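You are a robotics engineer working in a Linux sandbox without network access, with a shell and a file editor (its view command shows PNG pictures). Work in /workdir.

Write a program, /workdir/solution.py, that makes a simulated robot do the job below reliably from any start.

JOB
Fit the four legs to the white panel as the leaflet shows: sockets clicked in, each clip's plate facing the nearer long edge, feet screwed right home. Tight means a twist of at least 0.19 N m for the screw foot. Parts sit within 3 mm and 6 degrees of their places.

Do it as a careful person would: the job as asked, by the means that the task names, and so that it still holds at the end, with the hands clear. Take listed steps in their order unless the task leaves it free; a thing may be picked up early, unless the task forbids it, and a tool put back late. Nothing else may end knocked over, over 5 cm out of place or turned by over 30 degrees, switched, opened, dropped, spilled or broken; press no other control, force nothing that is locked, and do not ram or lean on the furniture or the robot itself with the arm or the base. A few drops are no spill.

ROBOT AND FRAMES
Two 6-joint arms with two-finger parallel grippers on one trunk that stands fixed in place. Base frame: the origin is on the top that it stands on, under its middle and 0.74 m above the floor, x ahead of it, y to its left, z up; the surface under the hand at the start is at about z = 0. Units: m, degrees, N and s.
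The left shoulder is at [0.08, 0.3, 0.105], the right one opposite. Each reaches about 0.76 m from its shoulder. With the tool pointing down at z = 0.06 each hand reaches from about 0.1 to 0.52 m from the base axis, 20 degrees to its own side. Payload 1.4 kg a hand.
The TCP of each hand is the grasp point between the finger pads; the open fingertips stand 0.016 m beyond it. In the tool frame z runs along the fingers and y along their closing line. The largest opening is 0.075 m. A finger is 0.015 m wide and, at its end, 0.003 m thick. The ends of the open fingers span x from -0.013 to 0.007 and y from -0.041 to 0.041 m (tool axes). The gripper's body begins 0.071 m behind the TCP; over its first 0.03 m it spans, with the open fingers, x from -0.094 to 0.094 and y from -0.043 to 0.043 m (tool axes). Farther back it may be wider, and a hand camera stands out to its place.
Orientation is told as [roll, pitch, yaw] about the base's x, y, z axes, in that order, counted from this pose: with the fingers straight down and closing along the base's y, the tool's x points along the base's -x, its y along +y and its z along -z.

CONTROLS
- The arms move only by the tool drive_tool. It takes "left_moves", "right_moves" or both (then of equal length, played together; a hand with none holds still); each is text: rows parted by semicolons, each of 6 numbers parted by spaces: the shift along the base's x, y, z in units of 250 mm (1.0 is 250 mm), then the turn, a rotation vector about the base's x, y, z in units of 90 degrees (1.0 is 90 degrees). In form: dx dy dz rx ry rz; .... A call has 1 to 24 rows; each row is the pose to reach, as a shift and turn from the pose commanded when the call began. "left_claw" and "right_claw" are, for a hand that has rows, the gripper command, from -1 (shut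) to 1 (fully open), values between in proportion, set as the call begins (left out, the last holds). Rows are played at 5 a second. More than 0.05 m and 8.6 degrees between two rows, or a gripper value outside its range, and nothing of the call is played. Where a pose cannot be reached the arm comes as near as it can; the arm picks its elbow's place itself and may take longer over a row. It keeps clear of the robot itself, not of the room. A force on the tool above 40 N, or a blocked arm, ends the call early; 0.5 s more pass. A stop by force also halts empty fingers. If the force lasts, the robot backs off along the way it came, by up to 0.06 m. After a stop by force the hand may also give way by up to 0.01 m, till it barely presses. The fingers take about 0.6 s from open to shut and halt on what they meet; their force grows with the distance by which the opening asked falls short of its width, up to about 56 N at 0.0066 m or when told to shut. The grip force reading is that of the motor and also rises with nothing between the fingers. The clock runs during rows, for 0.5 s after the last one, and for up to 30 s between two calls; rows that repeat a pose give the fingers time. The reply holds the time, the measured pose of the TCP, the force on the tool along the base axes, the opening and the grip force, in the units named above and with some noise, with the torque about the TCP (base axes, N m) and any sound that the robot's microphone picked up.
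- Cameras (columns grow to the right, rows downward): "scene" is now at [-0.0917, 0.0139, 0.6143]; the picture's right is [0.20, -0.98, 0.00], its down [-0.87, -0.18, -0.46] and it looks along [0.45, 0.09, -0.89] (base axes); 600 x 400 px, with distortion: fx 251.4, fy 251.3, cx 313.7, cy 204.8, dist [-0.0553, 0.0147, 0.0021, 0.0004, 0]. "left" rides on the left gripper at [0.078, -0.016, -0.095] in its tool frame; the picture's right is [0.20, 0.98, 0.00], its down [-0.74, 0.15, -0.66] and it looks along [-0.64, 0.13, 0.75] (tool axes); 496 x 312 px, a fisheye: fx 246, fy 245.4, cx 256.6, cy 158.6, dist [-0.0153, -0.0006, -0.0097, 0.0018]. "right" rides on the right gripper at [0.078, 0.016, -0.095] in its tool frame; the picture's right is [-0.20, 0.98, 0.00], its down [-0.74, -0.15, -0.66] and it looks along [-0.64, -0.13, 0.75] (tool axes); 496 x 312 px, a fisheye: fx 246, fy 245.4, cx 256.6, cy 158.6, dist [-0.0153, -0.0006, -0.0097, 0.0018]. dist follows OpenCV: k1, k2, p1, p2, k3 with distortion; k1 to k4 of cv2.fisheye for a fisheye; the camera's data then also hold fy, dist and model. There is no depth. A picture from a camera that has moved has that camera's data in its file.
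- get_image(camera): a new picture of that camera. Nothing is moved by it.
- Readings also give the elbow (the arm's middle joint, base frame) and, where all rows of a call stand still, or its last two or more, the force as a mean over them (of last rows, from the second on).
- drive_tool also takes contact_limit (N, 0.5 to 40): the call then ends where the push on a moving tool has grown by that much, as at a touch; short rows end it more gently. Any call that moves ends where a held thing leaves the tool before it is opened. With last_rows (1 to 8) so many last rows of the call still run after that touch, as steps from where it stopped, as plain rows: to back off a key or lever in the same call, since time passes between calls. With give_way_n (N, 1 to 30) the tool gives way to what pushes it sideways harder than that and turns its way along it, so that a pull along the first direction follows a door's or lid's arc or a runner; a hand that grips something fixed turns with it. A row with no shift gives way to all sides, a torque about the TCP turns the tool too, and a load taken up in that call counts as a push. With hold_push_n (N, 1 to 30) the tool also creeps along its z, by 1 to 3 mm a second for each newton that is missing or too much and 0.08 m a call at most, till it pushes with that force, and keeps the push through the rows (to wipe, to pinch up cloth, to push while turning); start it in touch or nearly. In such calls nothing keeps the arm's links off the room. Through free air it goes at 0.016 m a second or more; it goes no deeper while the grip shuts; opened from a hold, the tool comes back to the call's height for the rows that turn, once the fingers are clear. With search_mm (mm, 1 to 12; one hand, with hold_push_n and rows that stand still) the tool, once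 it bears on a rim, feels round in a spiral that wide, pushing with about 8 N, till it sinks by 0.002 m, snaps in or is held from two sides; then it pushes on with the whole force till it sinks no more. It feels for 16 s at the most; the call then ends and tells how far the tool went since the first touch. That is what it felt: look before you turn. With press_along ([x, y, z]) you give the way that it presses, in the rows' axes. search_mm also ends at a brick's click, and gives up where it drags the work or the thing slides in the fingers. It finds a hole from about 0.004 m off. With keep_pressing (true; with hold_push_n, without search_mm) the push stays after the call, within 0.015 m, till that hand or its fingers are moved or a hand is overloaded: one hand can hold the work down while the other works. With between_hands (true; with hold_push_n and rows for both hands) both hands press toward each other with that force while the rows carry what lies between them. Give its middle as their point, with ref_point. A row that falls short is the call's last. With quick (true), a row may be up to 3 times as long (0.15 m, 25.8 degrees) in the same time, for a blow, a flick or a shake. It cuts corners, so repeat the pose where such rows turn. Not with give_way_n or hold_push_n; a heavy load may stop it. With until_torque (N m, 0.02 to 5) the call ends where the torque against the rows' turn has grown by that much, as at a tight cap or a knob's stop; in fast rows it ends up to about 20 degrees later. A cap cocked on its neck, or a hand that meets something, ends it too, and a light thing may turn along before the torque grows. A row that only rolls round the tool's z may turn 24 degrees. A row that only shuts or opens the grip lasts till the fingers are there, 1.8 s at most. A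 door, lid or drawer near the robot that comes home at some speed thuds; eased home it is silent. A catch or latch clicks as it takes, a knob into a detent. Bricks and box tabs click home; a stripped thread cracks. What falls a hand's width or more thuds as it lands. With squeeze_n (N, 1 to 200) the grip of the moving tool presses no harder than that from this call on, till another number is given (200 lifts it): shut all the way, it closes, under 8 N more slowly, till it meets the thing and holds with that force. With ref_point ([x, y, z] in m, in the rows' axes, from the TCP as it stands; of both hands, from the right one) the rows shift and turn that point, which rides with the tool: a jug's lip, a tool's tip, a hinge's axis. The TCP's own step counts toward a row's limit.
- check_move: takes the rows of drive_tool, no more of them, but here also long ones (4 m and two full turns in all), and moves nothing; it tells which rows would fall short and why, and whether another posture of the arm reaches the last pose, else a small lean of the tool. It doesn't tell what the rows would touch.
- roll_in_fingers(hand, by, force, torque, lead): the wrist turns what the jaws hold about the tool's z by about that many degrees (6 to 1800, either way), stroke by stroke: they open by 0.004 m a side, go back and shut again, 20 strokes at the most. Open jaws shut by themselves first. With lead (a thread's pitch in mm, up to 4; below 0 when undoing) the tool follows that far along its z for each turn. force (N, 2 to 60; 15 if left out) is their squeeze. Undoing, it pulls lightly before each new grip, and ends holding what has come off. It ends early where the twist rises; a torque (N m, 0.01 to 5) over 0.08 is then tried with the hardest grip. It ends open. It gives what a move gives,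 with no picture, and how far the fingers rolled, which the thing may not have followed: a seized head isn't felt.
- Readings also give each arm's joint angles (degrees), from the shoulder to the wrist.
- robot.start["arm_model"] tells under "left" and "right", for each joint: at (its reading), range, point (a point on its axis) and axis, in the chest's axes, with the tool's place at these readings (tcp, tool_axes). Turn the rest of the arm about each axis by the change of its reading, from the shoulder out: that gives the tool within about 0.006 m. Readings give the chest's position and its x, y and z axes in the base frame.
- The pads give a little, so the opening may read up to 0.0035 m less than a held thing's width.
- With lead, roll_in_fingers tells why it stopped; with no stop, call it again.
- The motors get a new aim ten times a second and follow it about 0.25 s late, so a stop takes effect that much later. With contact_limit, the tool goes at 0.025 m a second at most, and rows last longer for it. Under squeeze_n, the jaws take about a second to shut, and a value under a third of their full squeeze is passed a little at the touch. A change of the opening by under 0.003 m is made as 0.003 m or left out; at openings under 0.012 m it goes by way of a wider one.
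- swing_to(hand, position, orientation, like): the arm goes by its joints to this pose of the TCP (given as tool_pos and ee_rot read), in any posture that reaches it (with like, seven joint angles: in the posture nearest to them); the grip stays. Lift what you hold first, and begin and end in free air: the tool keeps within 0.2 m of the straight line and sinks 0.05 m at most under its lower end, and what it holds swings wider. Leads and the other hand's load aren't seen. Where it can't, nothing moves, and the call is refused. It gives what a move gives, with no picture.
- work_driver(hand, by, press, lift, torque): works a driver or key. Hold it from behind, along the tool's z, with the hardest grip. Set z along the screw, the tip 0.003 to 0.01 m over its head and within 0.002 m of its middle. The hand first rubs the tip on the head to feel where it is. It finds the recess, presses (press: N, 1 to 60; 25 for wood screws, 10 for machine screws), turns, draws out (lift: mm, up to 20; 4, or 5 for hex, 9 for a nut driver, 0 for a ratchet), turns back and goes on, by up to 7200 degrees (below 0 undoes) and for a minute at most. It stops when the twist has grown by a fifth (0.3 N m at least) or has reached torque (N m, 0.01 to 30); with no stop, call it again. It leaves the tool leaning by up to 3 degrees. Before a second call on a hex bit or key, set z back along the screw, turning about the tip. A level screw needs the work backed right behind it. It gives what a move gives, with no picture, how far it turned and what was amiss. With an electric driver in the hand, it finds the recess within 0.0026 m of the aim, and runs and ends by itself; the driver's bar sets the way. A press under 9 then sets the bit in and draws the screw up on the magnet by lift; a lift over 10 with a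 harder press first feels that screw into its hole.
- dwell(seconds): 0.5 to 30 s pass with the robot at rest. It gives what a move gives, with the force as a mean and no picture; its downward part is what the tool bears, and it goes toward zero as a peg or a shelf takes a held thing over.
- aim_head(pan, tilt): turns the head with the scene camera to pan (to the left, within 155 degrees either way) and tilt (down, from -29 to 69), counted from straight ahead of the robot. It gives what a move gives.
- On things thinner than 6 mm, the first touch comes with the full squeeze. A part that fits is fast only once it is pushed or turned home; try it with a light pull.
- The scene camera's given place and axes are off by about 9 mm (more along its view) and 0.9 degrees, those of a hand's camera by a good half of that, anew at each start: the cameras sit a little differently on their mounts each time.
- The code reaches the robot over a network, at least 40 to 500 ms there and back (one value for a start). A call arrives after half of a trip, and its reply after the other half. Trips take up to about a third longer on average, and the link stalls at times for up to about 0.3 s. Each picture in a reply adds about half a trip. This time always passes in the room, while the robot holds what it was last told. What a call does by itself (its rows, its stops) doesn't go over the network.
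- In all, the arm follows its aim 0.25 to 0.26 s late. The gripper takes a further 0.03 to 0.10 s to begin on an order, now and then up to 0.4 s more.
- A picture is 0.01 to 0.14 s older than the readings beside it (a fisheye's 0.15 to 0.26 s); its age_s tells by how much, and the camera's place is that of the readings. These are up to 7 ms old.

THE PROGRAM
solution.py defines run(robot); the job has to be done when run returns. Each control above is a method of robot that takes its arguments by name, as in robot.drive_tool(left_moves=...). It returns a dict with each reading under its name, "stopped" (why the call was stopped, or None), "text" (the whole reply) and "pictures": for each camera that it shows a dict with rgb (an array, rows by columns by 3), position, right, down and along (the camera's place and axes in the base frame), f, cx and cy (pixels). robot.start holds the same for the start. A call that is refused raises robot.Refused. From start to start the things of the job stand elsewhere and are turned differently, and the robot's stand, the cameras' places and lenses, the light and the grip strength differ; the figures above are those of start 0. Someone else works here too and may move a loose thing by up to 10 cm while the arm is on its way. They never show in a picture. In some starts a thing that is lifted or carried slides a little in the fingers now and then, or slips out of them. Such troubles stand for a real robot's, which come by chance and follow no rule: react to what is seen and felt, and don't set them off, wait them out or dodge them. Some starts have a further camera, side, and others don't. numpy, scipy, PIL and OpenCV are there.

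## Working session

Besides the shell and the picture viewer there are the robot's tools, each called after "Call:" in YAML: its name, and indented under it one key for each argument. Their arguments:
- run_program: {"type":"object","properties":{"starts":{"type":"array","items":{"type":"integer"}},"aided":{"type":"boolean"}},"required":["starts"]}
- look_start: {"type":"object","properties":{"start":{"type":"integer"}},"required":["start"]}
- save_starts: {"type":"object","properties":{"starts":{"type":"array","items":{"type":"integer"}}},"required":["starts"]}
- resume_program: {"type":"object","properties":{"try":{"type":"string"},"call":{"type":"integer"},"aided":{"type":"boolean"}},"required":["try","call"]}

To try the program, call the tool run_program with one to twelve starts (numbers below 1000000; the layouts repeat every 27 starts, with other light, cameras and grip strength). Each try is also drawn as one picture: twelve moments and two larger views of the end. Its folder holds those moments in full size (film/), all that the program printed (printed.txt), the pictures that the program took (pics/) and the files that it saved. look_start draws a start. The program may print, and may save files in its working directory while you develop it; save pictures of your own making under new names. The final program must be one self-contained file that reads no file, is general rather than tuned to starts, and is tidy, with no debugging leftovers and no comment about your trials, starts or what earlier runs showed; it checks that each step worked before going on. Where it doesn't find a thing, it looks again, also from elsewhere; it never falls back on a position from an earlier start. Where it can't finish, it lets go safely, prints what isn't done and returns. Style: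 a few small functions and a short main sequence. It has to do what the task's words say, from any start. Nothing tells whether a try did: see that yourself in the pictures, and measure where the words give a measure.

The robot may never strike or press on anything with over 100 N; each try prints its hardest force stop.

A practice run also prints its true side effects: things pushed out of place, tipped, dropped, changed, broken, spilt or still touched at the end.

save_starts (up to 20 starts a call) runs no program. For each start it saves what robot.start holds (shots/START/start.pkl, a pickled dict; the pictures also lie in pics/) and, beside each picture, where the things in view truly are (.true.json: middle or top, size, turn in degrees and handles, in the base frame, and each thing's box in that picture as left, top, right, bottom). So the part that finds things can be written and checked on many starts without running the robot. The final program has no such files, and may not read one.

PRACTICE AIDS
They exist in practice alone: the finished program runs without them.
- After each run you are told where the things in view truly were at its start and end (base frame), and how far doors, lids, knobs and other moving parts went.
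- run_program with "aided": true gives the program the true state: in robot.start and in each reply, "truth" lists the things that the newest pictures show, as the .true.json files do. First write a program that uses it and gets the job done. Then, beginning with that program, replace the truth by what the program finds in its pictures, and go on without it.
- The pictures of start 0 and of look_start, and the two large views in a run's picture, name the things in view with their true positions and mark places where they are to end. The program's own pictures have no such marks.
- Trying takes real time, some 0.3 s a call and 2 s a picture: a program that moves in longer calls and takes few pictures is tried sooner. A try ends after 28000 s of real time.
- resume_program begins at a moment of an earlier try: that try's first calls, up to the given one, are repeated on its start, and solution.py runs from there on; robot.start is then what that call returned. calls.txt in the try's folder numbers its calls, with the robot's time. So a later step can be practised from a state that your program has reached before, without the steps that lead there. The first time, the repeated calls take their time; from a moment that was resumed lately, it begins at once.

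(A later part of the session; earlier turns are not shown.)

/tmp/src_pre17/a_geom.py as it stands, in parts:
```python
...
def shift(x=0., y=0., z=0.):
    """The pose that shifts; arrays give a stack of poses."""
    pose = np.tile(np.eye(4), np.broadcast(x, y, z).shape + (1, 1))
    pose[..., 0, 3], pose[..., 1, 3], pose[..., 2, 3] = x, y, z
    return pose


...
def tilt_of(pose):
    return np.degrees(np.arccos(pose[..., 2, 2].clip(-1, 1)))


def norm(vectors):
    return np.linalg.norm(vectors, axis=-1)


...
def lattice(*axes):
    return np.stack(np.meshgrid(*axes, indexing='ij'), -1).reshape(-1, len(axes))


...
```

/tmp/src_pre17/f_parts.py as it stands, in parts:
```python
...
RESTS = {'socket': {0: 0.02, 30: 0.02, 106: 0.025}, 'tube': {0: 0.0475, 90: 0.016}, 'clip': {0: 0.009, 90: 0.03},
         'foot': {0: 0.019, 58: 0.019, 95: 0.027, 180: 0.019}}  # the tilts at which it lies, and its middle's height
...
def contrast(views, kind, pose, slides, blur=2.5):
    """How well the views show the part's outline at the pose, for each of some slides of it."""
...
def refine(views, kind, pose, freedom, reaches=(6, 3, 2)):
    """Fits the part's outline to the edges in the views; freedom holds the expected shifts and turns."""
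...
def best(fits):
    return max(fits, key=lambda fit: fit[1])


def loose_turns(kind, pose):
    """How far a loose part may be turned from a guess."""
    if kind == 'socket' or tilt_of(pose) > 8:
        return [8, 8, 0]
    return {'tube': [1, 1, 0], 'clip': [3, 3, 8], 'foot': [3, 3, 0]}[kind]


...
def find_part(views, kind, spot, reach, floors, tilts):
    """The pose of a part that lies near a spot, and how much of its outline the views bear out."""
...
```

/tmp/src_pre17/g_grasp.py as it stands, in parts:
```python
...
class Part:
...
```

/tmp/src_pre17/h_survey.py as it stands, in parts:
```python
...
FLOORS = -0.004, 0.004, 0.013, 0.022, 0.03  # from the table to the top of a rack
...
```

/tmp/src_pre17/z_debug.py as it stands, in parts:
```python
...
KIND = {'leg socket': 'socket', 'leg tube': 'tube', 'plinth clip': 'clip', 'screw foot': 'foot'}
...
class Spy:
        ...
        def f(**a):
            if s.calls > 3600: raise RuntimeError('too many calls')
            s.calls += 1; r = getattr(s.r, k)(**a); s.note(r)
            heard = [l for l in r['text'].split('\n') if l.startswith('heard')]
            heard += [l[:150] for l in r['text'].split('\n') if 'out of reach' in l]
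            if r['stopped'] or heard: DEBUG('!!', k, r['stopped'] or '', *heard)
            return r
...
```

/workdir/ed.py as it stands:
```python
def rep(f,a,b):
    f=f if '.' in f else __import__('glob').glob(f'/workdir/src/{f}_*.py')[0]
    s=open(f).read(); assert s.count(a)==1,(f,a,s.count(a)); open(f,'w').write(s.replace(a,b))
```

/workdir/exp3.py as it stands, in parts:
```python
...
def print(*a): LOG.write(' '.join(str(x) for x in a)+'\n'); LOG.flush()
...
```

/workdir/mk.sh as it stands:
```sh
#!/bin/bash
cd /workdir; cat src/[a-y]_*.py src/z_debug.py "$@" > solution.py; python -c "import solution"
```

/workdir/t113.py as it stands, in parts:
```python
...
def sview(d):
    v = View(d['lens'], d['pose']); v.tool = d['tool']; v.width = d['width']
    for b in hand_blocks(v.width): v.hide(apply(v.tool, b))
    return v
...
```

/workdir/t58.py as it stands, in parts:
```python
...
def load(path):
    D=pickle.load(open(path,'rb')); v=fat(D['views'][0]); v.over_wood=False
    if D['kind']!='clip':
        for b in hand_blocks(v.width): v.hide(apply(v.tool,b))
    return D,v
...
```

```bash
cd /workdir && python - <<'EOF'
from ed import rep
rep('k', '''    pose, score = refine(views, kind, part.pose, [0.002] * 3 + loose_turns(kind, part.pose), (3, 2))
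    slides = lattice(steps, steps, [0] if kind == 'clip' else [-0.004, 0, 0.004])
    slid = shift(*slides[contrast(views, kind, part.pose, slides).argmax()]) @ part.pose
    fits = [(pose, score + 0.07), refine(views, kind, slid, [0.005] * 3 + loose_turns(kind, slid), (5, 4, 3, 2))]
    tilt = min(RESTS[kind], key=lambda tilt: abs(tilt - tilt_of(part.pose)))
    for middle, reach in (part.middle, 0.02), (last_seen, 0.005):
        ways = ([middle[2] - RESTS[kind][tilt]], [tilt]) if kind == 'clip' else (FLOORS, RESTS[kind])
        fits.append(find_part(views, kind, middle, reach, *ways))
    pose, score = best(fits)
''', '''    levels = np.array([0] if kind == 'clip' else [-0.008, 0, 0.008])
    slides = lattice(steps, steps, levels / 2)
    slid = shift(*slides[contrast(views, kind, part.pose, slides).argmax()]) @ part.pose
    pose, score = refine(views, kind, part.pose, [0.002] * 3 + loose_turns(kind, part.pose), (3, 2))
    fits = [(pose, score + 0.07), refine(views, kind, slid, [0.005] * 3 + loose_turns(kind, slid), (5, 4, 3, 2))]
    rest = min(RESTS[kind], key=lambda tilt: abs(tilt - tilt_of(part.pose)))
    alike = [tilt for tilt in RESTS[kind] if abs(tilt - rest) < 45]
    for middle, reach in (part.middle, 0.02), (last_seen, 0.005):
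        fits.append(find_part(views, kind, middle, reach, middle[2] - RESTS[kind][rest] + levels, alike))
    if kind != 'clip':
        pose, score = find_part(views, kind, part.middle, 0.02, FLOORS, RESTS[kind])
        fits.append((pose, score - 0.15))
    pose, score = best(fits)
''')
rep('f', "[:2 + (kind == 'clip')]]", "[:1 + 4 // len(tilts)]]")
EOF
./mk.sh; cat > t127.py <<'EOF'
"""the scores of find_again's fits where the survey's tilt is wrong"""
from t124 import *
real_best = S.best
def one(f):
    D = pickle.load(open(f, 'rb')); kind = D['kind']; P = D['pose']; m = Part(kind, P).middle
    if kind != 'foot' or not (tilt_of(P) > 160 or tilt_of(P) < 8 and D['call'] % 5 == 0): return
    V = [sview(d) for d in D['views']]; out = []
    t = min((t for t in D['truth'] if KIND.get(t['name']) == kind), key=lambda t: norm(t['centre'] - m))
    for n in 1, 2, 3:
        out.append([round(float(find_part(V[:n], kind, m, 0.02, FLOORS, [tilt])[1]), 2) for tilt in RESTS[kind]])
    return '%s tilt %d true %d z %.3f %s' % (f[14:], tilt_of(P), t['tilt'], m[2], out)
if __name__ == '__main__':
    for r in Pool(2).imap(one, sorted(glob.glob('/workdir/runs/072_*/shot_*_pick.pkl'))):
        if r: print(r, flush=True)
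EOF
time OMP_NUM_THREADS=1 python t127.py; time OMP_NUM_THREADS=1 timeout 400 python t124.py 'runs/06[28]_start*/shot_*_pick.pkl' tilted 3 > /tmp/t124.txt; awk '{print $1, $2, $4}' /tmp/t124.txt | sort | uniq -c;  grep -v ^ok /tmp/t124.txt
```

```text
072_start411/shot_1018_pick.pkl tilt 178 true 180 z 0.037 [[0.96, 0.52, 0.52, 0.93], [0.96, 0.49, 0.7, 0.93], [0.95, 0.48, 0.68, 0.92]]
072_start412/shot_1019_pick.pkl tilt 178 true 180 z 0.020 [[0.89, 0.44, 0.36, 0.86], [0.9, 0.35, 0.47, 0.87], [0.91, 0.37, 0.35, 0.88]]
072_start412/shot_1119_pick.pkl tilt 178 true 180 z 0.020 [[0.88, 0.42, 0.36, 0.89], [0.9, 0.38, 0.49, 0.87], [0.91, 0.38, 0.5, 0.88]]
072_start413/shot_915_pick.pkl tilt 1 true 0 z 0.021 [[0.84, 0.46, 0.39, 0.35], [0.83, 0.51, 0.4, 0.34], [0.82, 0.39, 0.37, 0.32]]
072_start428/shot_875_pick.pkl tilt 0 true 0 z 0.021 [[0.78, 0.39, 0.43, 0.38], [0.78, 0.39, 0.37, 0.39], [0.78, 0.41, 0.36, 0.35]]
      1 BAD new socket
     21 ok new clip
     12 ok new foot
     71 ok new socket
BAD new 068_start443/shot_316_pick.pkl socket tilt 35 [(1.8, 18), (2.1, 17), (2.2, 18)]
real	0m7.461s
user	0m11.850s
sys	0m0.165s

real	2m11.942s
user	4m15.865s
sys	0m1.225s
```

```bash
cd /workdir && time OMP_NUM_THREADS=1 timeout 400 python t124.py 'runs/068_start4{47,48,49,50}/shot_*_pick.pkl' upright 1 > /tmp/t124.txt; time OMP_NUM_THREADS=1 timeout 400 python t124.py 'runs/068_start44[6-9]/shot_*_pick.pkl' upright 1 > /tmp/t124.txt; awk '{print $1, $2, $4}' /tmp/t124.txt | sort | uniq -c;  grep -v ^ok /tmp/t124.txt
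```

```text
     21 ok new clip
     20 ok new foot
     11 ok new socket
     16 ok new tube
real	6m40.010s
user	0m0.361s
sys	0m0.057s

real	1m5.130s
user	2m4.379s
sys	0m2.834s
```

```bash
cd /workdir && cat src/a_geom.py | head -40; sed -n 1,200p src/c_arm.py
```

```text
"""Fits four legs (socket, tube, plinth clip and screw foot) to the white panel."""
import contextlib
import copy
import functools

import cv2
import numpy as np
from scipy import ndimage
from scipy.optimize import linear_sum_assignment
from scipy.spatial.transform import Rotation


class Failed(Exception):
    """A step that could not be done."""


# ---------------------------------------------------------------- poses (4 x 4, metres and degrees)

def shift(x=0., y=0., z=0.):
    """The pose that shifts; arrays give a stack of poses."""
    pose = np.tile(np.eye(4), np.broadcast(x, y, z).shape + (1, 1))
    pose[..., 0, 3], pose[..., 1, 3], pose[..., 2, 3] = x, y, z
    return pose


def turn(x=0., y=0., z=0.):
    """The pose that turns by a rotation vector; arrays give a stack of poses."""
    vector = np.stack(np.broadcast_arrays(x, y, z), -1)
    pose = np.tile(np.eye(4), vector.shape[:-1] + (1, 1))
    matrices = Rotation.from_rotvec(vector.reshape(-1, 3), degrees=True).as_matrix()
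    pose[..., :3, :3] = matrices.reshape(vector.shape[:-1] + (3, 3))
    return pose


def place(pose):
    return pose[..., :3, 3]


def apply(pose, points):
    return np.asarray(points) @ pose[..., :3, :3].swapaxes(-1, -2) + pose[..., None, :3, 3]
# ---------------------------------------------------------------- the arms

OPEN = 0.075
FINGER = [(0.016, -0.001, 0.003), (0, -0.015, 0.005), (-0.02, -0.035, 0.011), (-0.04, -0.06, 0.018),
          (-0.055, -0.095, 0.026), (-0.085, -0.095, 0.028)]  # cross sections: z, back edge, thickness
STIFFNESS = np.array([80, 80, 80, 10, 10, 10])  # N m per radian
MOST_LEAD = np.array([9.2, 9.2, 9.2, 16, 16, 16])  # with a joint's aim farther ahead, the arm may count as blocked
FRICTION = np.array([0.2, 0.35, 0.5, 0.3, 0.3, 0.3])  # how far each joint trails its aim
BACKLASH = np.array([0.14, 0.01, 0.01, 0.02, 0.05, 0.05])  # play that the readings do not show
SMALL_TURNS = turn(*np.transpose(sorted(lattice(*[np.arange(-7.5, 8, 1.5)] * 3), key=norm)))


def box(xs, ys, zs):
    return lattice(xs, ys, zs)


def hand_blocks(width):
    """The fingers and their slide as convex blocks in the tool's frame."""
    blocks = [box([-0.095, 0.007], [-0.045, 0.045], [-0.085, -0.07])]
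    for side in (-1, 1):
        cuts = [box([back, 0.007], side * (width / 2 + np.array([0, thick])), [z]) for z, back, thick in FINGER]
        blocks += [np.vstack(pair) for pair in zip(cuts, cuts[1:])]
    return blocks


def gravity_load(joints):
    """The torque that the arm's own weight puts on each joint."""
    shoulder, elbow, wrist = np.moveaxis(np.sin(np.radians(np.cumsum(joints[..., 1:4], -1) - [0, 14, 0])), -1, 0)
    loads = np.cumsum([1.6 * wrist, 5.1 * elbow, 8.4 * shoulder], 0)[::-1]
    return np.stack([0 * wrist, *loads, 0 * wrist, 0 * wrist], -1)


def strain(lead):
    return (abs(lead) / MOST_LEAD).max(-1)


class Arm:
    """One arm. Its poses are true ones: the readings corrected by the calibration."""

    def __init__(self, robot, side):
        self.robot, self.side, self.sign = robot, side, np.sign(SHOULDERS[side][1])
        self.offsets, self.sag, self.play = np.zeros((3, 6))
        self.joints = self.held = None
        self.base, self.clicks, self.adrift = np.eye(4), 0, False
        self.read(robot.start)
        self.aim = self.joints
        self.mount = self.given_mount = inv(tool_at(side, self.joints)) @ given_pose(robot.start['pictures'][side])

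    def read(self, reply):
        reading = shift(*reply[self.side + '_tool_pos'])
        reading[:3, :3] = Rotation.from_euler('xyz', reply[self.side + '_ee_rot'], degrees=True).as_matrix()
        joints = joints_for(self.side, reading @ FINGERS_DOWN)
        if self.joints is not None:
            self.play = np.clip(self.play + joints - self.joints, -BACKLASH, BACKLASH)
        self.joints, self.reply = joints, reply
        self.width = reply[self.side + '_grip_width']
        self.force, self.torque = (np.array(reply[self.side + name]) for name in ('_wrist_force', '_torque'))
        heard = ' '.join(line for line in reply['text'].splitlines() if line.startswith('heard'))
        self.clicks += ('snap' in heard) - ('pop' in heard)
        return reply

    def links(self, joints):
        true_joints = joints + self.offsets + self.sag * gravity_load(joints)
        return [self.base @ link for link in link_poses(self.side, true_joints)]

    def true_tool(self, joints):
        return self.links(joints)[-1]

    @property
    def tool(self):
        return self.true_tool(self.joints - self.play)

    def readings_for(self, tool):
        joints = joints_for(self.side, inv(self.base) @ tool) - self.offsets
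        return joints - self.sag * gravity_load(joints - self.sag * gravity_load(joints))

    def drive(self, aims, width=None, **options):
        """One call through the given joint aims; tells whether it got to the end."""
        start, poses = tool_at(self.side, self.aim), tool_at(self.side, np.array(aims))
        rows = np.hstack([(place(poses) - place(start)) / 0.25, turn_between(start, poses) / 90])
        options[self.side + '_moves'] = '; '.join(' '.join('%.6f' % value for value in row) for row in rows)
        if width is not None:
            options[self.side + '_claw'] = float(np.clip(2 * width / OPEN - 1, -1, 1))
        self.aim = aims[-1]
        reply = self.read(self.robot.drive_tool(**options))
        TRACE(self, len(aims))
        slack = strain(self.aim - self.joints) > 0.85 and norm(self.force) < 14  # a block after the rows is not told
        if slack and not reply['stopped']: DEBUG('!! silent')  # DEBUG
        short = slack or bool(reply['stopped']) or 'out of reach' in reply['text']
        if short or self.adrift:
            self.anchor()
        return not short

    def anchor(self):
        """After a stop the robot's aim is unknown, until a swing to where the arm stands sets it anew."""
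        spot, angles, joints = (list(self.reply[self.side + key]) for key in ('_tool_pos', '_ee_rot', '_joint angles'))
        try:
            reply = self.read(self.robot.swing_to(hand=self.side, position=spot, orientation=angles, like=joints))
            self.adrift = bool(reply['stopped'])
        except self.robot.Refused:
            DEBUG('!! anchor refused')
            self.adrift = True
        self.aim = self.joints

    def follow(self, path, step=0.04):
        """Goes through a list of joint angles; tells whether it got to the end."""
        if joint_room(np.array(path)).min() < -6:
            raise Failed('a pose is out of the %s arm\'s reach' % self.side)
        corners = np.vstack([self.aim, np.clip(path, *JOINT_RANGE)])
        fine = np.vstack([np.linspace(a, b, 40) for a, b in zip(corners, corners[1:])])
        poses = tool_at(self.side, fine)
        steps = np.maximum(norm(np.diff(place(poses), axis=0)) / step, norm(turn_between(poses[:-1], poses[1:])) / 7)
        way = np.r_[0, np.cumsum(steps)]
        marks = np.linspace(0, way[-1], int(way[-1]) + 2)[1:]
        aims = np.transpose([np.interp(marks, way, column) for column in fine.T])
        return all(self.drive(aims[first:first + 24]) for first in range(0, len(aims), 24))

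    def step_to(self, tool):
        """A short move that allows for the joints' friction. At the end of a joint's range the tool leans a little."""
        goals = self.readings_for(tool @ SMALL_TURNS)
        error = goals[(joint_room(goals) > 1).argmax()] - (self.joints - self.play)
        way = np.sign(error) * (abs(error) > 0.06)
        extra = np.maximum(0, 0.6 * FRICTION - way * (self.aim - self.joints))
        return self.follow([self.aim + way * (abs(error) + extra)])

    def slide_to(self, tool, step=0.012):
        """Goes straight to a pose, step by step; tells whether nothing held it up."""
        start, way, turned = self.tool, place(tool) - place(self.tool), turn_between(self.tool, tool)
        for part in np.linspace(0, 1, 2 + int(max(norm(way) / step, norm(turned) / 4)))[1:]:
            pose = turn(*part * turned) @ start
            pose[:3, 3] = place(start) + part * way
            stepped = self.step_to(pose)
            lag, push = np.array([place(pose) - place(self.tool), -self.force]) @ way / (norm(way) + 1e-9)
            if not stepped or lag > (0.0015 if push > 18 else 0.004 + step / 5):
                return False
        return True

    def settle(self, tool, within=0.0007, tries=6):
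        for _ in range(tries):
            if norm(place(self.tool) - place(tool)) < within and norm(turn_between(self.tool, tool)) < 1:
                break
            self.step_to(tool)

    def lead(self, joints, point, force, moment=0):
        """How far the aims must lead the joints for a force at a point, and a moment."""
        links = self.links(joints)
        pivots = [SHOULDERS[self.side]] + [place(link) for link in links]
        return np.degrees(np.stack([(link[..., :3, axis] * (np.cross(point - pivot, force) + moment)).sum(-1)
                                    for link, pivot, axis in zip(links, pivots, (2, 1, 1, 1, 0, 2))], -1) / STIFFNESS)

    def push(self, force):
        """Presses the held part down from where it stands."""
        lead = self.lead(self.joints, place(self.tool @ self.held.pose), [0, 0, -force])
        return self.follow([self.joints + lead], 0.008)

    def grip(self, width, squeeze=200):
        self.drive([self.aim], width, squeeze_n=squeeze)

    def hide_in(self, view):
        for block in hand_blocks(self.width):
            view.hide(apply(self.tool, block))

    def look(self, whole=False):
        """A view from the hand's camera; the fingers are ruled out unless the whole is asked for."""
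        self.drive([self.aim])
        view = View(self.robot.get_image(camera=self.side)['pictures'][self.side], self.tool @ self.mount)
        view.joints = self.joints - self.play
        view.tool, view.width = self.tool, self.width  # DEBUG
        if not whole:
            self.hide_in(view)
        return view
```

```bash
cd /workdir && ls -d src_* 2>/dev/null | tail -3; cp -r src src_073 && python final.py && python -c "import solution" && cp solution.py old/solution_073_final.py && grep -n -A22 "^def find_again" solution.py && grep -c "" solution.py
```

```text
src_065
src_068
src_lying
1774 lines; longer than 120: []
1252:def find_again(views, part, last_seen):
1253-    """A part's pose in close views. It is taken to lie as surveyed unless they clearly show otherwise."""
1254-    kind, steps = part.kind, np.linspace(-0.01, 0.01, 11)
1255-    levels = np.array([0] if kind == 'clip' else [-0.008, 0, 0.008])
1256-    slides = lattice(steps, steps, levels / 2)
1257-    slid = shift(*slides[contrast(views, kind, part.pose, slides).argmax()]) @ part.pose
1258-    pose, score = refine(views, kind, part.pose, [0.002] * 3 + loose_turns(kind, part.pose), (3, 2))
1259-    fits = [(pose, score + 0.07), refine(views, kind, slid, [0.005] * 3 + loose_turns(kind, slid), (5, 4, 3, 2))]
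1260-    rest = min(RESTS[kind], key=lambda tilt: abs(tilt - tilt_of(part.pose)))
1261-    alike = [tilt for tilt in RESTS[kind] if abs(tilt - rest) < 45]
1262-    for middle, reach in (part.middle, 0.02), (last_seen, 0.005):
1263-        fits.append(find_part(views, kind, middle, reach, middle[2] - RESTS[kind][rest] + levels, alike))
1264-    if kind != 'clip':
1265-        pose, score = find_part(views, kind, part.middle, 0.02, FLOORS, RESTS[kind])
1266-        fits.append((pose, score - 0.15))
1267-    pose, score = best(fits)
1268-    if score < LEAST_SCORE[kind]:
1269-        raise Failed('a %s is no longer where it was' % kind)
1270-    return pose @ END_OVER_END if kind == 'tube' and pose[:3, 2] @ part.pose[:3, 2] < -0.5 else pose
1271-
1272-
1273-def home_in(bench, arm, part, put):
1274-    """Nears a part in stages, finding it anew at each; gives the tool's pose for the grasp, or None where the part
1771
```

Call:
run_program:
  starts: [465,466,467,468,469,470,471,472,473,474,475,476]
  aided: false

```text
start 465: the program ran to its end; ended at 3135 s after 2074 calls; force stops 0; side effects: none; picture: runs/073_start465/film.png
truly, at the start (base frame, m): leg tube middle [0.116, 0.205, 0.048], turned 169.0 degrees; plinth clip middle [0.244, -0.103, 0.038], turned 1.0 degrees; leg tube middle [0.164, 0.482, 0.048], turned -18.0 degrees; plinth clip middle [0.256, -0.17, 0.035], turned -85.0 degrees; leg tube middle [0.49, 0.657, 0.048], turned -20.0 degrees; plinth clip middle [0.259, -0.245, 0.035], turned -90.0 degrees; leg tube middle [0.208, 0.394, 0.048], turned -118.0 degrees; plinth clip middle [0.323, -0.265, 0.035], turned -7.0 degrees; leg socket middle [0.429, 0.379, 0.02], turned 88.0 degrees; screw foot middle [0.146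, -0.21, 0.019], turned 166.0 degrees; leg socket middle [0.265, 0.47, 0.034], turned -90.0 degrees; screw foot middle [0.531, -0.249, 0.019], turned 33.0 degrees; leg socket middle [0.437, 0.512, 0.02], turned 26.0 degrees; screw foot middle [0.412, -0.145, 0.02], turned -142.0 degrees; leg socket middle [0.35, 0.682, 0.021], turned 169.0 degrees; screw foot middle [0.208, -0.026, 0.019], turned 163.0 degrees
truly, at the end (base frame, m): leg tube middle [0.265, 0.25, 0.07], turned -112.0 degrees; plinth clip middle [0.412, 0.25, 0.055], turned 91.0 degrees; leg tube middle [0.265, 0.05, 0.07], turned -134.0 degrees; plinth clip middle [0.259, 0.05, 0.055], turned -91.0 degrees; leg tube middle [0.405, 0.05, 0.07], turned -53.0 degrees; plinth clip middle [0.259, 0.25, 0.055], turned -91.0 degrees; leg tube middle [0.405, 0.25, 0.07], turned -160.0 degrees; plinth clip middle [0.411, 0.05, 0.055], turned 88.0 degrees; leg socket middle [0.265, 0.05, 0.026], turned 25.0 degrees; screw foot middle [0.265, 0.25, 0.114], turned -14.0 degrees; leg socket middle [0.265, 0.25, 0.026], turned -133.0 degrees; screw foot middle [0.405, 0.05, 0.114], turned 106.0 degrees; leg socket middle [0.405, 0.25, 0.026], turned 35.0 degrees; screw foot middle [0.405, 0.25, 0.114], turned -74.0 degrees; leg socket middle [0.405, 0.05, 0.026], turned 6.0 degrees; screw foot middle [0.265, 0.05, 0.114], turned -164.0 degrees
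All four legs are fitted.

start 466: the program ran to its end; ended at 2188 s after 1631 calls; force stops 0; side effects: none; picture: runs/073_start466/film.png
truly, at the start (base frame, m): leg tube middle [0.49, 0.425, 0.048], turned 150.0 degrees; plinth clip middle [0.269, -0.014, 0.038], turned 85.0 degrees; leg tube middle [0.18, 0.437, 0.048], turned -167.0 degrees; plinth clip middle [0.259, -0.07, 0.035], turned -90.0 degrees; leg tube middle [0.112, 0.444, 0.048], turned 41.0 degrees; plinth clip middle [0.249, -0.186, 0.035], turned -88.0 degrees; leg tube middle [0.51, 0.512, 0.048], turned -174.0 degrees; plinth clip middle [0.336, -0.228, 0.035], turned 7.0 degrees; leg socket middle [0.265, 0.495, 0.034], turned -90.0 degrees; screw foot middle [0.412, -0.124, 0.02], turned 54.0 degrees; leg socket middle [0.206, 0.593, 0.022], turned -14.0 degrees; screw foot middle [0.448, 0.068, 0.019], turned -31.0 degrees; leg socket middle [0.172, 0.688, 0.02], turned 102.0 degrees; screw foot middle [0.44, -0.284, 0.019], turned 31.0 degrees; leg socket middle [0.233, 0.815, 0.02], turned -116.0 degrees; screw foot middle [0.115, 0.068, 0.019], turned 149.0 degrees
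truly, at the end (base frame, m): leg tube middle [0.405, 0.35, 0.07], turned 168.0 degrees; plinth clip middle [0.411, 0.15, 0.055], turned 89.0 degrees; leg tube middle [0.265, 0.15, 0.07], turned 133.0 degrees; plinth clip middle [0.259, 0.35, 0.055], turned -92.0 degrees; leg tube middle [0.265, 0.35, 0.07], turned -2.0 degrees; plinth clip middle [0.259, 0.15, 0.055], turned -90.0 degrees; leg tube middle [0.405, 0.15, 0.07], turned 180.0 degrees; plinth clip middle [0.412, 0.35, 0.055], turned 89.0 degrees; leg socket middle [0.265, 0.35, 0.026], turned -122.0 degrees; screw foot middle [0.405, 0.15, 0.114], turned 127.0 degrees; leg socket middle [0.405, 0.15, 0.026], turned 137.0 degrees; screw foot middle [0.265, 0.15, 0.114], turned 19.0 degrees; leg socket middle [0.265, 0.15, 0.026], turned -21.0 degrees; screw foot middle [0.265, 0.35, 0.114], turned -122.0 degrees; leg socket middle [0.405, 0.35, 0.026], turned 170.0 degrees; screw foot middle [0.405, 0.35, 0.114], turned -111.0 degrees
All four legs are fitted.

start 467: the program ran to its end; ended at 2834 s after 1714 calls; force stops 0; side effects: none; picture: runs/073_start467/film.png
truly, at the start (base frame, m): leg tube middle [0.361, 0.748, 0.048], turned 137.0 degrees; plinth clip middle [0.259, -0.095, 0.035], turned -90.0 degrees; leg tube middle [0.531, 0.551, 0.048], turned 33.0 degrees; plinth clip middle [0.259, -0.17, 0.035], turned -90.0 degrees; leg tube middle [0.539, 0.398, 0.048], turned -154.0 degrees; plinth clip middle [0.259, -0.245, 0.035], turned -90.0 degrees; leg tube middle [0.523, 0.631, 0.048], turned -78.0 degrees; plinth clip middle [0.252, -0.321, 0.04], turned 90.0 degrees; leg socket middle [0.206, 0.381, 0.022], turned 178.0 degrees; screw foot middle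 [0.292, -0.022, 0.019], turned -95.0 degrees; leg socket middle [0.164, 0.533, 0.02], turned -28.0 degrees; screw foot middle [0.117, 0.036, 0.019], turned 131.0 degrees; leg socket middle [0.191, 0.618, 0.02], turned 0.0 degrees; screw foot middle [0.176, -0.41, 0.019], turned 91.0 degrees; leg socket middle [0.261, 0.689, 0.02], turned -15.0 degrees; screw foot middle [0.174, -0.183, 0.019], turned 13.0 degrees
truly, at the end (base frame, m): leg tube middle [0.405, 0.05, 0.07], turned 89.0 degrees; plinth clip middle [0.258, 0.25, 0.055], turned -90.0 degrees; leg tube middle [0.405, 0.25, 0.07], turned 23.0 degrees; plinth clip middle [0.259, 0.05, 0.055], turned -91.0 degrees; leg tube middle [0.265, 0.05, 0.07], turned 176.0 degrees; plinth clip middle [0.412, 0.25, 0.055], turned 89.0 degrees; leg tube middle [0.265, 0.25, 0.07], turned -77.0 degrees; plinth clip middle [0.412, 0.05, 0.055], turned 90.0 degrees; leg socket middle [0.405, 0.05, 0.026], turned 49.0 degrees; screw foot middle [0.265, 0.25, 0.114], turned -23.0 degrees; leg socket middle [0.265, 0.25, 0.026], turned -97.0 degrees; screw foot middle [0.265, 0.05, 0.114], turned -166.0 degrees; leg socket middle [0.405, 0.25, 0.026], turned 173.0 degrees; screw foot middle [0.405, 0.25, 0.114], turned -10.0 degrees; leg socket middle [0.265, 0.05, 0.026], turned -130.0 degrees; screw foot middle [0.405, 0.05, 0.114], turned 93.0 degrees
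All four legs are fitted.

start 468: the program ran to its end; ended at 2562 s after 2103 calls; force stops 0; side effects: none; picture: runs/073_start468/film.png
truly, at the start (base frame, m): leg tube middle [0.298, 0.333, 0.048], turned -41.0 degrees; plinth clip middle [0.271, -0.088, 0.04], turned -49.0 degrees; leg tube middle [0.474, 0.537, 0.048], turned -174.0 degrees; plinth clip middle [0.259, -0.17, 0.035], turned -90.0 degrees; leg tube middle [0.152, 0.211, 0.048], turned 30.0 degrees; plinth clip middle [0.261, -0.243, 0.035], turned -97.0 degrees; leg tube middle [0.422, 0.453, 0.048], turned -27.0 degrees; plinth clip middle [0.259, -0.32, 0.035], turned -90.0 degrees; leg socket middle [0.265, 0.395, 0.034], turned -90.0 degrees; screw foot middle [0.412, -0.156, 0.02], turned 100.0 degrees; leg socket middle [0.18, 0.438, 0.02], turned 64.0 degrees; screw foot middle [0.436, -0.273, 0.019], turned -121.0 degrees; leg socket middle [0.17, 0.572, 0.02], turned -15.0 degrees; screw foot middle [0.161, -0.185, 0.019], turned 54.0 degrees; leg socket middle [0.244, 0.677, 0.023], turned -173.0 degrees; screw foot middle [0.432, -0.08, 0.019], turned 102.0 degrees
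truly, at the end (base frame, m): leg tube middle [0.405, 0.25, 0.07], turned -70.0 degrees; plinth clip middle [0.259, 0.05, 0.055], turned -90.0 degrees; leg tube middle [0.265, 0.25, 0.07], turned -164.0 degrees; plinth clip middle [0.411, 0.05, 0.055], turned 90.0 degrees; leg tube middle [0.405, 0.05, 0.07], turned 44.0 degrees; plinth clip middle [0.411, 0.25, 0.055], turned 90.0 degrees; leg tube middle [0.265, 0.05, 0.07], turned -97.0 degrees; plinth clip middle [0.259, 0.25, 0.055], turned -90.0 degrees; leg socket middle [0.405, 0.25, 0.026], turned 173.0 degrees; screw foot middle [0.405, 0.25, 0.114], turned 140.0 degrees; leg socket middle [0.265, 0.05, 0.026], turned -76.0 degrees; screw foot middle [0.405, 0.05, 0.114], turned -50.0 degrees; leg socket middle [0.265, 0.25, 0.026], turned -95.0 degrees; screw foot middle [0.265, 0.25, 0.114], turned -136.0 degrees; leg socket middle [0.405, 0.05, 0.026], turned 26.0 degrees; screw foot middle [0.265, 0.05, 0.114], turned 102.0 degrees
All four legs are fitted.

start 469: the program ran to its end; ended at 2379 s after 1962 calls; force stops 0; side effects: none; picture: runs/073_start469/film.png
truly, at the start (base frame, m): leg tube middle [0.384, 0.358, 0.048], turned 160.0 degrees; plinth clip middle [0.285, -0.163, 0.035], turned 64.0 degrees; leg tube middle [0.126, 0.39, 0.048], turned 153.0 degrees; plinth clip middle [0.293, -0.255, 0.035], turned 154.0 degrees; leg tube middle [0.516, 0.524, 0.048], turned -106.0 degrees; plinth clip middle [0.209, -0.295, 0.035], turned -90.0 degrees; leg tube middle [0.415, 0.557, 0.048], turned -153.0 degrees; plinth clip middle [0.287, -0.339, 0.035], turned -175.0 degrees; leg socket middle [0.215, 0.345, 0.034], turned -90.0 degrees; screw foot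 middle [0.382, -0.25, 0.019], turned 111.0 degrees; leg socket middle [0.107, 0.464, 0.02], turned -30.0 degrees; screw foot middle [0.198, -0.437, 0.019], turned 69.0 degrees; leg socket middle [0.134, 0.543, 0.02], turned 91.0 degrees; screw foot middle [0.098, -0.105, 0.019], turned -33.0 degrees; leg socket middle [0.221, 0.644, 0.02], turned 98.0 degrees; screw foot middle [0.503, -0.375, 0.019], turned 119.0 degrees
truly, at the end (base frame, m): leg tube middle [0.355, 0.2, 0.07], turned 155.0 degrees; plinth clip middle [0.362, 0.2, 0.055], turned 89.0 degrees; leg tube middle [0.215, 0.2, 0.07], turned 43.0 degrees; plinth clip middle [0.361, 0.0, 0.055], turned 91.0 degrees; leg tube middle [0.355, 0.0, 0.07], turned -133.0 degrees; plinth clip middle [0.209, 0.2, 0.055], turned -91.0 degrees; leg tube middle [0.215, 0.0, 0.07], turned 173.0 degrees; plinth clip middle [0.209, 0.0, 0.055], turned -91.0 degrees; leg socket middle [0.215, 0.0, 0.026], turned 154.0 degrees; screw foot middle [0.215, 0.0, 0.114], turned -130.0 degrees; leg socket middle [0.355, 0.0, 0.026], turned 157.0 degrees; screw foot middle [0.355, 0.2, 0.114], turned 157.0 degrees; leg socket middle [0.215, 0.2, 0.026], turned -7.0 degrees; screw foot middle [0.355, 0.0, 0.114], turned -9.0 degrees; leg socket middle [0.355, 0.2, 0.026], turned -4.0 degrees; screw foot middle [0.215, 0.2, 0.114], turned -132.0 degrees
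Looking again, as a foot is no longer where it was.
Looking again, as a foot is no longer where it was.
All four legs are fitted.

start 470: the program ran to its end; ended at 2996 s after 1979 calls; force stops 0; side effects: none; picture: runs/073_start470/film.png
truly, at the start (base frame, m): leg tube middle [0.244, 0.319, 0.048], turned -96.0 degrees; plinth clip middle [0.251, -0.137, 0.035], turned -91.0 degrees; leg tube middle [0.081, 0.505, 0.048], turned -158.0 degrees; plinth clip middle [0.33, -0.174, 0.035], turned -22.0 degrees; leg tube middle [0.434, 0.317, 0.048], turned -92.0 degrees; plinth clip middle [0.259, -0.245, 0.035], turned -90.0 degrees; leg tube middle [0.491, 0.502, 0.048], turned -140.0 degrees; plinth clip middle [0.259, -0.32, 0.035], turned -90.0 degrees; leg socket middle [0.206, 0.389, 0.022], turned -14.0 degrees; screw foot middle [0.158, 0.01, 0.019], turned 128.0 degrees; leg socket middle [0.17, 0.499, 0.02], turned 8.0 degrees; screw foot middle [0.097, -0.164, 0.019], turned 22.0 degrees; leg socket middle [0.265, 0.545, 0.034], turned -90.0 degrees; screw foot middle [0.476, -0.163, 0.019], turned 123.0 degrees; leg socket middle [0.249, 0.71, 0.02], turned -162.0 degrees; screw foot middle [0.238, -0.433, 0.019], turned 102.0 degrees
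truly, at the end (base frame, m): leg tube middle [0.265, 0.25, 0.07], turned -93.0 degrees; plinth clip middle [0.259, 0.05, 0.055], turned -90.0 degrees; leg tube middle [0.405, 0.05, 0.07], turned 143.0 degrees; plinth clip middle [0.411, 0.25, 0.055], turned 90.0 degrees; leg tube middle [0.265, 0.05, 0.07], turned -135.0 degrees; plinth clip middle [0.259, 0.25, 0.055], turned -92.0 degrees; leg tube middle [0.405, 0.25, 0.07], turned -158.0 degrees; plinth clip middle [0.412, 0.05, 0.055], turned 89.0 degrees; leg socket middle [0.405, 0.05, 0.026], turned 66.0 degrees; screw foot middle [0.265, 0.05, 0.114], turned 156.0 degrees; leg socket middle [0.405, 0.25, 0.026], turned -150.0 degrees; screw foot middle [0.405, 0.25, 0.114], turned 112.0 degrees; leg socket middle [0.265, 0.05, 0.026], turned 153.0 degrees; screw foot middle [0.405, 0.05, 0.114], turned -177.0 degrees; leg socket middle [0.265, 0.25, 0.026], turned 56.0 degrees; screw foot middle [0.265, 0.25, 0.114], turned -32.0 degrees
Looking again, as a socket is no longer where it was.
All four legs are fitted.

start 471: the program ran to its end; ended at 2364 s after 1756 calls; force stops 0; side effects: none; picture: runs/073_start471/film.png
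truly, at the start (base frame, m): leg tube middle [0.449, 0.416, 0.048], turned -33.0 degrees; plinth clip middle [0.259, 0.005, 0.035], turned -90.0 degrees; leg tube middle [0.185, 0.393, 0.048], turned 39.0 degrees; plinth clip middle [0.286, -0.074, 0.039], turned -51.0 degrees; leg tube middle [0.201, 0.629, 0.048], turned 20.0 degrees; plinth clip middle [0.365, -0.084, 0.035], turned 99.0 degrees; leg tube middle [0.014, 0.474, 0.048], turned -21.0 degrees; plinth clip middle [0.259, -0.22, 0.035], turned -90.0 degrees; leg socket middle [0.265, 0.495, 0.034], turned -90.0 degrees; screw foot middle [0.142, 0.07, 0.019], turned 170.0 degrees; leg socket middle [0.414, 0.542, 0.022], turned 130.0 degrees; screw foot middle [0.437, 0.036, 0.019], turned 38.0 degrees; leg socket middle [0.265, 0.645, 0.034], turned -90.0 degrees; screw foot middle [0.172, -0.235, 0.019], turned -4.0 degrees; leg socket middle [0.363, 0.727, 0.034], turned 23.0 degrees; screw foot middle [0.402, -0.272, 0.02], turned 138.0 degrees
truly, at the end (base frame, m): leg tube middle [0.265, 0.15, 0.07], turned -27.0 degrees; plinth clip middle [0.259, 0.35, 0.055], turned -92.0 degrees; leg tube middle [0.265, 0.35, 0.07], turned 3.0 degrees; plinth clip middle [0.259, 0.15, 0.055], turned -91.0 degrees; leg tube middle [0.405, 0.35, 0.07], turned 1.0 degrees; plinth clip middle [0.412, 0.35, 0.055], turned 88.0 degrees; leg tube middle [0.405, 0.15, 0.071], turned -122.0 degrees; plinth clip middle [0.411, 0.15, 0.055], turned 90.0 degrees; leg socket middle [0.265, 0.35, 0.026], turned -127.0 degrees; screw foot middle [0.405, 0.35, 0.114], turned -89.0 degrees; leg socket middle [0.405, 0.15, 0.026], turned 56.0 degrees; screw foot middle [0.405, 0.15, 0.114], turned 97.0 degrees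; leg socket middle [0.265, 0.15, 0.026], turned 179.0 degrees; screw foot middle [0.265, 0.35, 0.114], turned -170.0 degrees; leg socket middle [0.405, 0.35, 0.026], turned -30.0 degrees; screw foot middle [0.265, 0.15, 0.114], turned -106.0 degrees
All four legs are fitted.

start 472: the program ran to its end; ended at 2180 s after 1892 calls; force stops 0; side effects: none; picture: runs/073_start472/film.png
truly, at the start (base frame, m): leg tube middle [0.271, 0.443, 0.048], turned -108.0 degrees; plinth clip middle [0.344, -0.011, 0.035], turned -109.0 degrees; leg tube middle [0.051, 0.612, 0.048], turned -85.0 degrees; plinth clip middle [0.259, -0.07, 0.035], turned -90.0 degrees; leg tube middle [0.47, 0.805, 0.048], turned -84.0 degrees; plinth clip middle [0.31, -0.131, 0.035], turned -78.0 degrees; leg tube middle [0.059, 0.542, 0.048], turned 137.0 degrees; plinth clip middle [0.275, -0.215, 0.04], turned -48.0 degrees; leg socket middle [0.167, 0.539, 0.02], turned 24.0 degrees; screw foot middle [0.51, -0.189, 0.019], turned -87.0 degrees; leg socket middle [0.265, 0.57, 0.034], turned -90.0 degrees; screw foot middle [0.41, -0.144, 0.02], turned -55.0 degrees; leg socket middle [0.265, 0.72, 0.034], turned 42.0 degrees; screw foot middle [0.151, 0.025, 0.019], turned 101.0 degrees; leg socket middle [0.268, 0.818, 0.02], turned -74.0 degrees; screw foot middle [0.304, -0.322, 0.019], turned 1.0 degrees
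truly, at the end (base frame, m): leg tube middle [0.265, 0.15, 0.07], turned -138.0 degrees; plinth clip middle [0.259, 0.35, 0.055], turned -93.0 degrees; leg tube middle [0.405, 0.35, 0.07], turned -121.0 degrees; plinth clip middle [0.258, 0.15, 0.055], turned -92.0 degrees; leg tube middle [0.265, 0.35, 0.07], turned -78.0 degrees; plinth clip middle [0.412, 0.15, 0.055], turned 88.0 degrees; leg tube middle [0.405, 0.15, 0.07], turned 10.0 degrees; plinth clip middle [0.411, 0.35, 0.055], turned 88.0 degrees; leg socket middle [0.265, 0.15, 0.026], turned -87.0 degrees; screw foot middle [0.265, 0.15, 0.114], turned 4.0 degrees; leg socket middle [0.265, 0.35, 0.026], turned -121.0 degrees; screw foot middle [0.405, 0.15, 0.114], turned -41.0 degrees; leg socket middle [0.405, 0.35, 0.026], turned -21.0 degrees; screw foot middle [0.405, 0.35, 0.114], turned -137.0 degrees; leg socket middle [0.405, 0.15, 0.026], turned -177.0 degrees; screw foot middle [0.265, 0.35, 0.114], turned -142.0 degrees
All four legs are fitted.

start 473: the program ran to its end; ended at 2520 s after 1759 calls; force stops 0; side effects: none; picture: runs/073_start473/film.png
truly, at the start (base frame, m): leg tube middle [0.481, 0.415, 0.048], turned 134.0 degrees; plinth clip middle [0.351, -0.155, 0.035], turned -65.0 degrees; leg tube middle [0.516, 0.673, 0.048], turned -125.0 degrees; plinth clip middle [0.259, -0.17, 0.035], turned -90.0 degrees; leg tube middle [0.452, 0.643, 0.048], turned 153.0 degrees; plinth clip middle [0.289, -0.254, 0.038], turned 62.0 degrees; leg tube middle [0.25, 0.678, 0.048], turned 100.0 degrees; plinth clip middle [0.259, -0.32, 0.035], turned -90.0 degrees; leg socket middle [0.278, 0.33, 0.02], turned -156.0 degrees; screw foot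 middle [0.404, -0.04, 0.02], turned -114.0 degrees; leg socket middle [0.206, 0.43, 0.022], turned -135.0 degrees; screw foot middle [0.148, -0.336, 0.019], turned 168.0 degrees; leg socket middle [0.265, 0.545, 0.034], turned -90.0 degrees; screw foot middle [0.513, -0.118, 0.019], turned -160.0 degrees; leg socket middle [0.169, 0.625, 0.02], turned 145.0 degrees; screw foot middle [0.341, -0.397, 0.019], turned 52.0 degrees
truly, at the end (base frame, m): leg tube middle [0.405, 0.25, 0.07], turned 97.0 degrees; plinth clip middle [0.259, 0.05, 0.055], turned -91.0 degrees; leg tube middle [0.265, 0.25, 0.07], turned -95.0 degrees; plinth clip middle [0.259, 0.25, 0.055], turned -92.0 degrees; leg tube middle [0.405, 0.05, 0.07], turned 109.0 degrees; plinth clip middle [0.412, 0.05, 0.055], turned 88.0 degrees; leg tube middle [0.265, 0.05, 0.07], turned -25.0 degrees; plinth clip middle [0.412, 0.25, 0.055], turned 88.0 degrees; leg socket middle [0.405, 0.25, 0.026], turned 121.0 degrees; screw foot middle [0.405, 0.25, 0.114], turned -90.0 degrees; leg socket middle [0.405, 0.05, 0.026], turned -84.0 degrees; screw foot middle [0.265, 0.25, 0.114], turned 48.0 degrees; leg socket middle [0.265, 0.25, 0.026], turned -150.0 degrees; screw foot middle [0.405, 0.05, 0.114], turned -113.0 degrees; leg socket middle [0.265, 0.05, 0.026], turned -9.0 degrees; screw foot middle [0.265, 0.05, 0.114], turned 128.0 degrees
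All four legs are fitted.

start 474: the program ran to its end; ended at 2204 s after 1790 calls; force stops 0; side effects: none; picture: runs/073_start474/film.png
truly, at the start (base frame, m): leg tube middle [0.242, 0.384, 0.048], turned -23.0 degrees; plinth clip middle [0.317, -0.046, 0.035], turned 116.0 degrees; leg tube middle [0.398, 0.396, 0.048], turned -36.0 degrees; plinth clip middle [0.281, -0.13, 0.035], turned -97.0 degrees; leg tube middle [0.393, 0.49, 0.048], turned -151.0 degrees; plinth clip middle [0.21, -0.153, 0.038], turned 0.0 degrees; leg tube middle [0.428, 0.623, 0.048], turned -9.0 degrees; plinth clip middle [0.209, -0.27, 0.035], turned -90.0 degrees; leg socket middle [0.15, 0.447, 0.021], turned -100.0 degrees; screw foot middle [0.024, -0.163, 0.019], turned -64.0 degrees; leg socket middle [0.215, 0.52, 0.034], turned -90.0 degrees; screw foot middle [-0.02, 0.123, 0.019], turned -45.0 degrees; leg socket middle [0.122, 0.573, 0.02], turned -171.0 degrees; screw foot middle [0.311, -0.348, 0.019], turned 118.0 degrees; leg socket middle [0.15, 0.701, 0.021], turned 120.0 degrees; screw foot middle [0.472, -0.216, 0.019], turned 138.0 degrees
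truly, at the end (base frame, m): leg tube middle [0.215, 0.1, 0.07], turned -84.0 degrees; plinth clip middle [0.361, 0.3, 0.055], turned 89.0 degrees; leg tube middle [0.355, 0.3, 0.07], turned -19.0 degrees; plinth clip middle [0.209, 0.1, 0.055], turned -92.0 degrees; leg tube middle [0.355, 0.1, 0.07], turned -167.0 degrees; plinth clip middle [0.361, 0.1, 0.055], turned 88.0 degrees; leg tube middle [0.215, 0.3, 0.07], turned 23.0 degrees; plinth clip middle [0.209, 0.3, 0.055], turned -92.0 degrees; leg socket middle [0.215, 0.3, 0.026], turned -167.0 degrees; screw foot middle [0.215, 0.3, 0.114], turned 1.0 degrees; leg socket middle [0.215, 0.1, 0.026], turned 150.0 degrees; screw foot middle [0.355, 0.3, 0.114], turned 84.0 degrees; leg socket middle [0.355, 0.3, 0.026], turned 97.0 degrees; screw foot middle [0.355, 0.1, 0.114], turned -119.0 degrees; leg socket middle [0.355, 0.1, 0.026], turned -93.0 degrees; screw foot middle [0.215, 0.1, 0.114], turned -131.0 degrees
All four legs are fitted.

start 475: the program ran to its end; ended at 2685 s after 1850 calls; force stops 0; side effects: none; picture: runs/073_start475/film.png
truly, at the start (base frame, m): leg tube middle [0.042, 0.571, 0.048], turned -125.0 degrees; plinth clip middle [0.259, -0.095, 0.035], turned -90.0 degrees; leg tube middle [0.554, 0.44, 0.048], turned -113.0 degrees; plinth clip middle [0.287, -0.161, 0.038], turned 104.0 degrees; leg tube middle [0.452, 0.695, 0.048], turned -72.0 degrees; plinth clip middle [0.242, -0.243, 0.038], turned 0.0 degrees; leg tube middle [0.324, 0.715, 0.048], turned 35.0 degrees; plinth clip middle [0.309, -0.319, 0.035], turned -29.0 degrees; leg socket middle [0.191, 0.433, 0.02], turned 76.0 degrees; screw foot middle [0.408, -0.033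, 0.019], turned -177.0 degrees; leg socket middle [0.265, 0.47, 0.034], turned -90.0 degrees; screw foot middle [0.206, -0.351, 0.02], turned 104.0 degrees; leg socket middle [0.157, 0.541, 0.02], turned 79.0 degrees; screw foot middle [0.159, -0.067, 0.019], turned -99.0 degrees; leg socket middle [0.225, 0.706, 0.02], turned 170.0 degrees; screw foot middle [0.301, -0.43, 0.019], turned 15.0 degrees
truly, at the end (base frame, m): leg tube middle [0.265, 0.05, 0.071], turned 126.0 degrees; plinth clip middle [0.259, 0.251, 0.055], turned -89.0 degrees; leg tube middle [0.405, 0.05, 0.071], turned -178.0 degrees; plinth clip middle [0.411, 0.05, 0.055], turned 88.0 degrees; leg tube middle [0.265, 0.251, 0.071], turned -91.0 degrees; plinth clip middle [0.412, 0.251, 0.055], turned 91.0 degrees; leg tube middle [0.405, 0.25, 0.071], turned -3.0 degrees; plinth clip middle [0.259, 0.05, 0.055], turned -92.0 degrees; leg socket middle [0.405, 0.25, 0.026], turned -3.0 degrees; screw foot middle [0.405, 0.251, 0.114], turned -97.0 degrees; leg socket middle [0.265, 0.25, 0.026], turned -140.0 degrees; screw foot middle [0.265, 0.251, 0.114], turned 18.0 degrees; leg socket middle [0.265, 0.05, 0.026], turned -50.0 degrees; screw foot middle [0.405, 0.051, 0.114], turned -14.0 degrees; leg socket middle [0.405, 0.05, 0.026], turned 44.0 degrees; screw foot middle [0.265, 0.05, 0.114], turned 146.0 degrees
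Looking again, as the fingers missed a foot.
All four legs are fitted.

start 476: the program ran to its end; ended at 2324 s after 1772 calls; force stops 0; side effects: none; picture: runs/073_start476/film.png
truly, at the start (base frame, m): leg tube middle [0.476, 0.363, 0.048], turned 44.0 degrees; plinth clip middle [0.259, -0.145, 0.035], turned -90.0 degrees; leg tube middle [0.073, 0.506, 0.048], turned -152.0 degrees; plinth clip middle [0.262, -0.221, 0.035], turned -88.0 degrees; leg tube middle [0.514, 0.519, 0.048], turned -113.0 degrees; plinth clip middle [0.261, -0.294, 0.035], turned -93.0 degrees; leg tube middle [0.411, 0.464, 0.048], turned 156.0 degrees; plinth clip middle [0.259, -0.37, 0.035], turned -90.0 degrees; leg socket middle [0.196, 0.331, 0.02], turned 39.0 degrees; screw foot middle [0.43, -0.176, 0.019], turned 26.0 degrees; leg socket middle [0.205, 0.417, 0.022], turned -118.0 degrees; screw foot middle [0.424, -0.34, 0.019], turned 76.0 degrees; leg socket middle [0.265, 0.495, 0.034], turned -90.0 degrees; screw foot middle [0.148, -0.085, 0.019], turned 98.0 degrees; leg socket middle [0.311, 0.64, 0.02], turned 67.0 degrees; screw foot middle [0.154, -0.248, 0.019], turned -148.0 degrees
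truly, at the end (base frame, m): leg tube middle [0.265, 0.0, 0.07], turned 17.0 degrees; plinth clip middle [0.259, 0.2, 0.055], turned -90.0 degrees; leg tube middle [0.265, 0.2, 0.07], turned 130.0 degrees; plinth clip middle [0.258, 0.0, 0.055], turned -91.0 degrees; leg tube middle [0.405, 0.0, 0.071], turned -159.0 degrees; plinth clip middle [0.411, 0.2, 0.055], turned 88.0 degrees; leg tube middle [0.405, 0.2, 0.07], turned 146.0 degrees; plinth clip middle [0.411, 0.0, 0.055], turned 92.0 degrees; leg socket middle [0.405, 0.0, 0.026], turned -87.0 degrees; screw foot middle [0.405, 0.0, 0.114], turned 71.0 degrees; leg socket middle [0.265, 0.0, 0.026], turned 88.0 degrees; screw foot middle [0.265, 0.0, 0.114], turned 179.0 degrees; leg socket middle [0.265, 0.2, 0.026], turned -168.0 degrees; screw foot middle [0.405, 0.2, 0.114], turned 110.0 degrees; leg socket middle [0.405, 0.2, 0.026], turned -5.0 degrees; screw foot middle [0.265, 0.2, 0.114], turned 64.0 degrees
Looking again, as a foot is no longer where it was.
All four legs are fitted.
```

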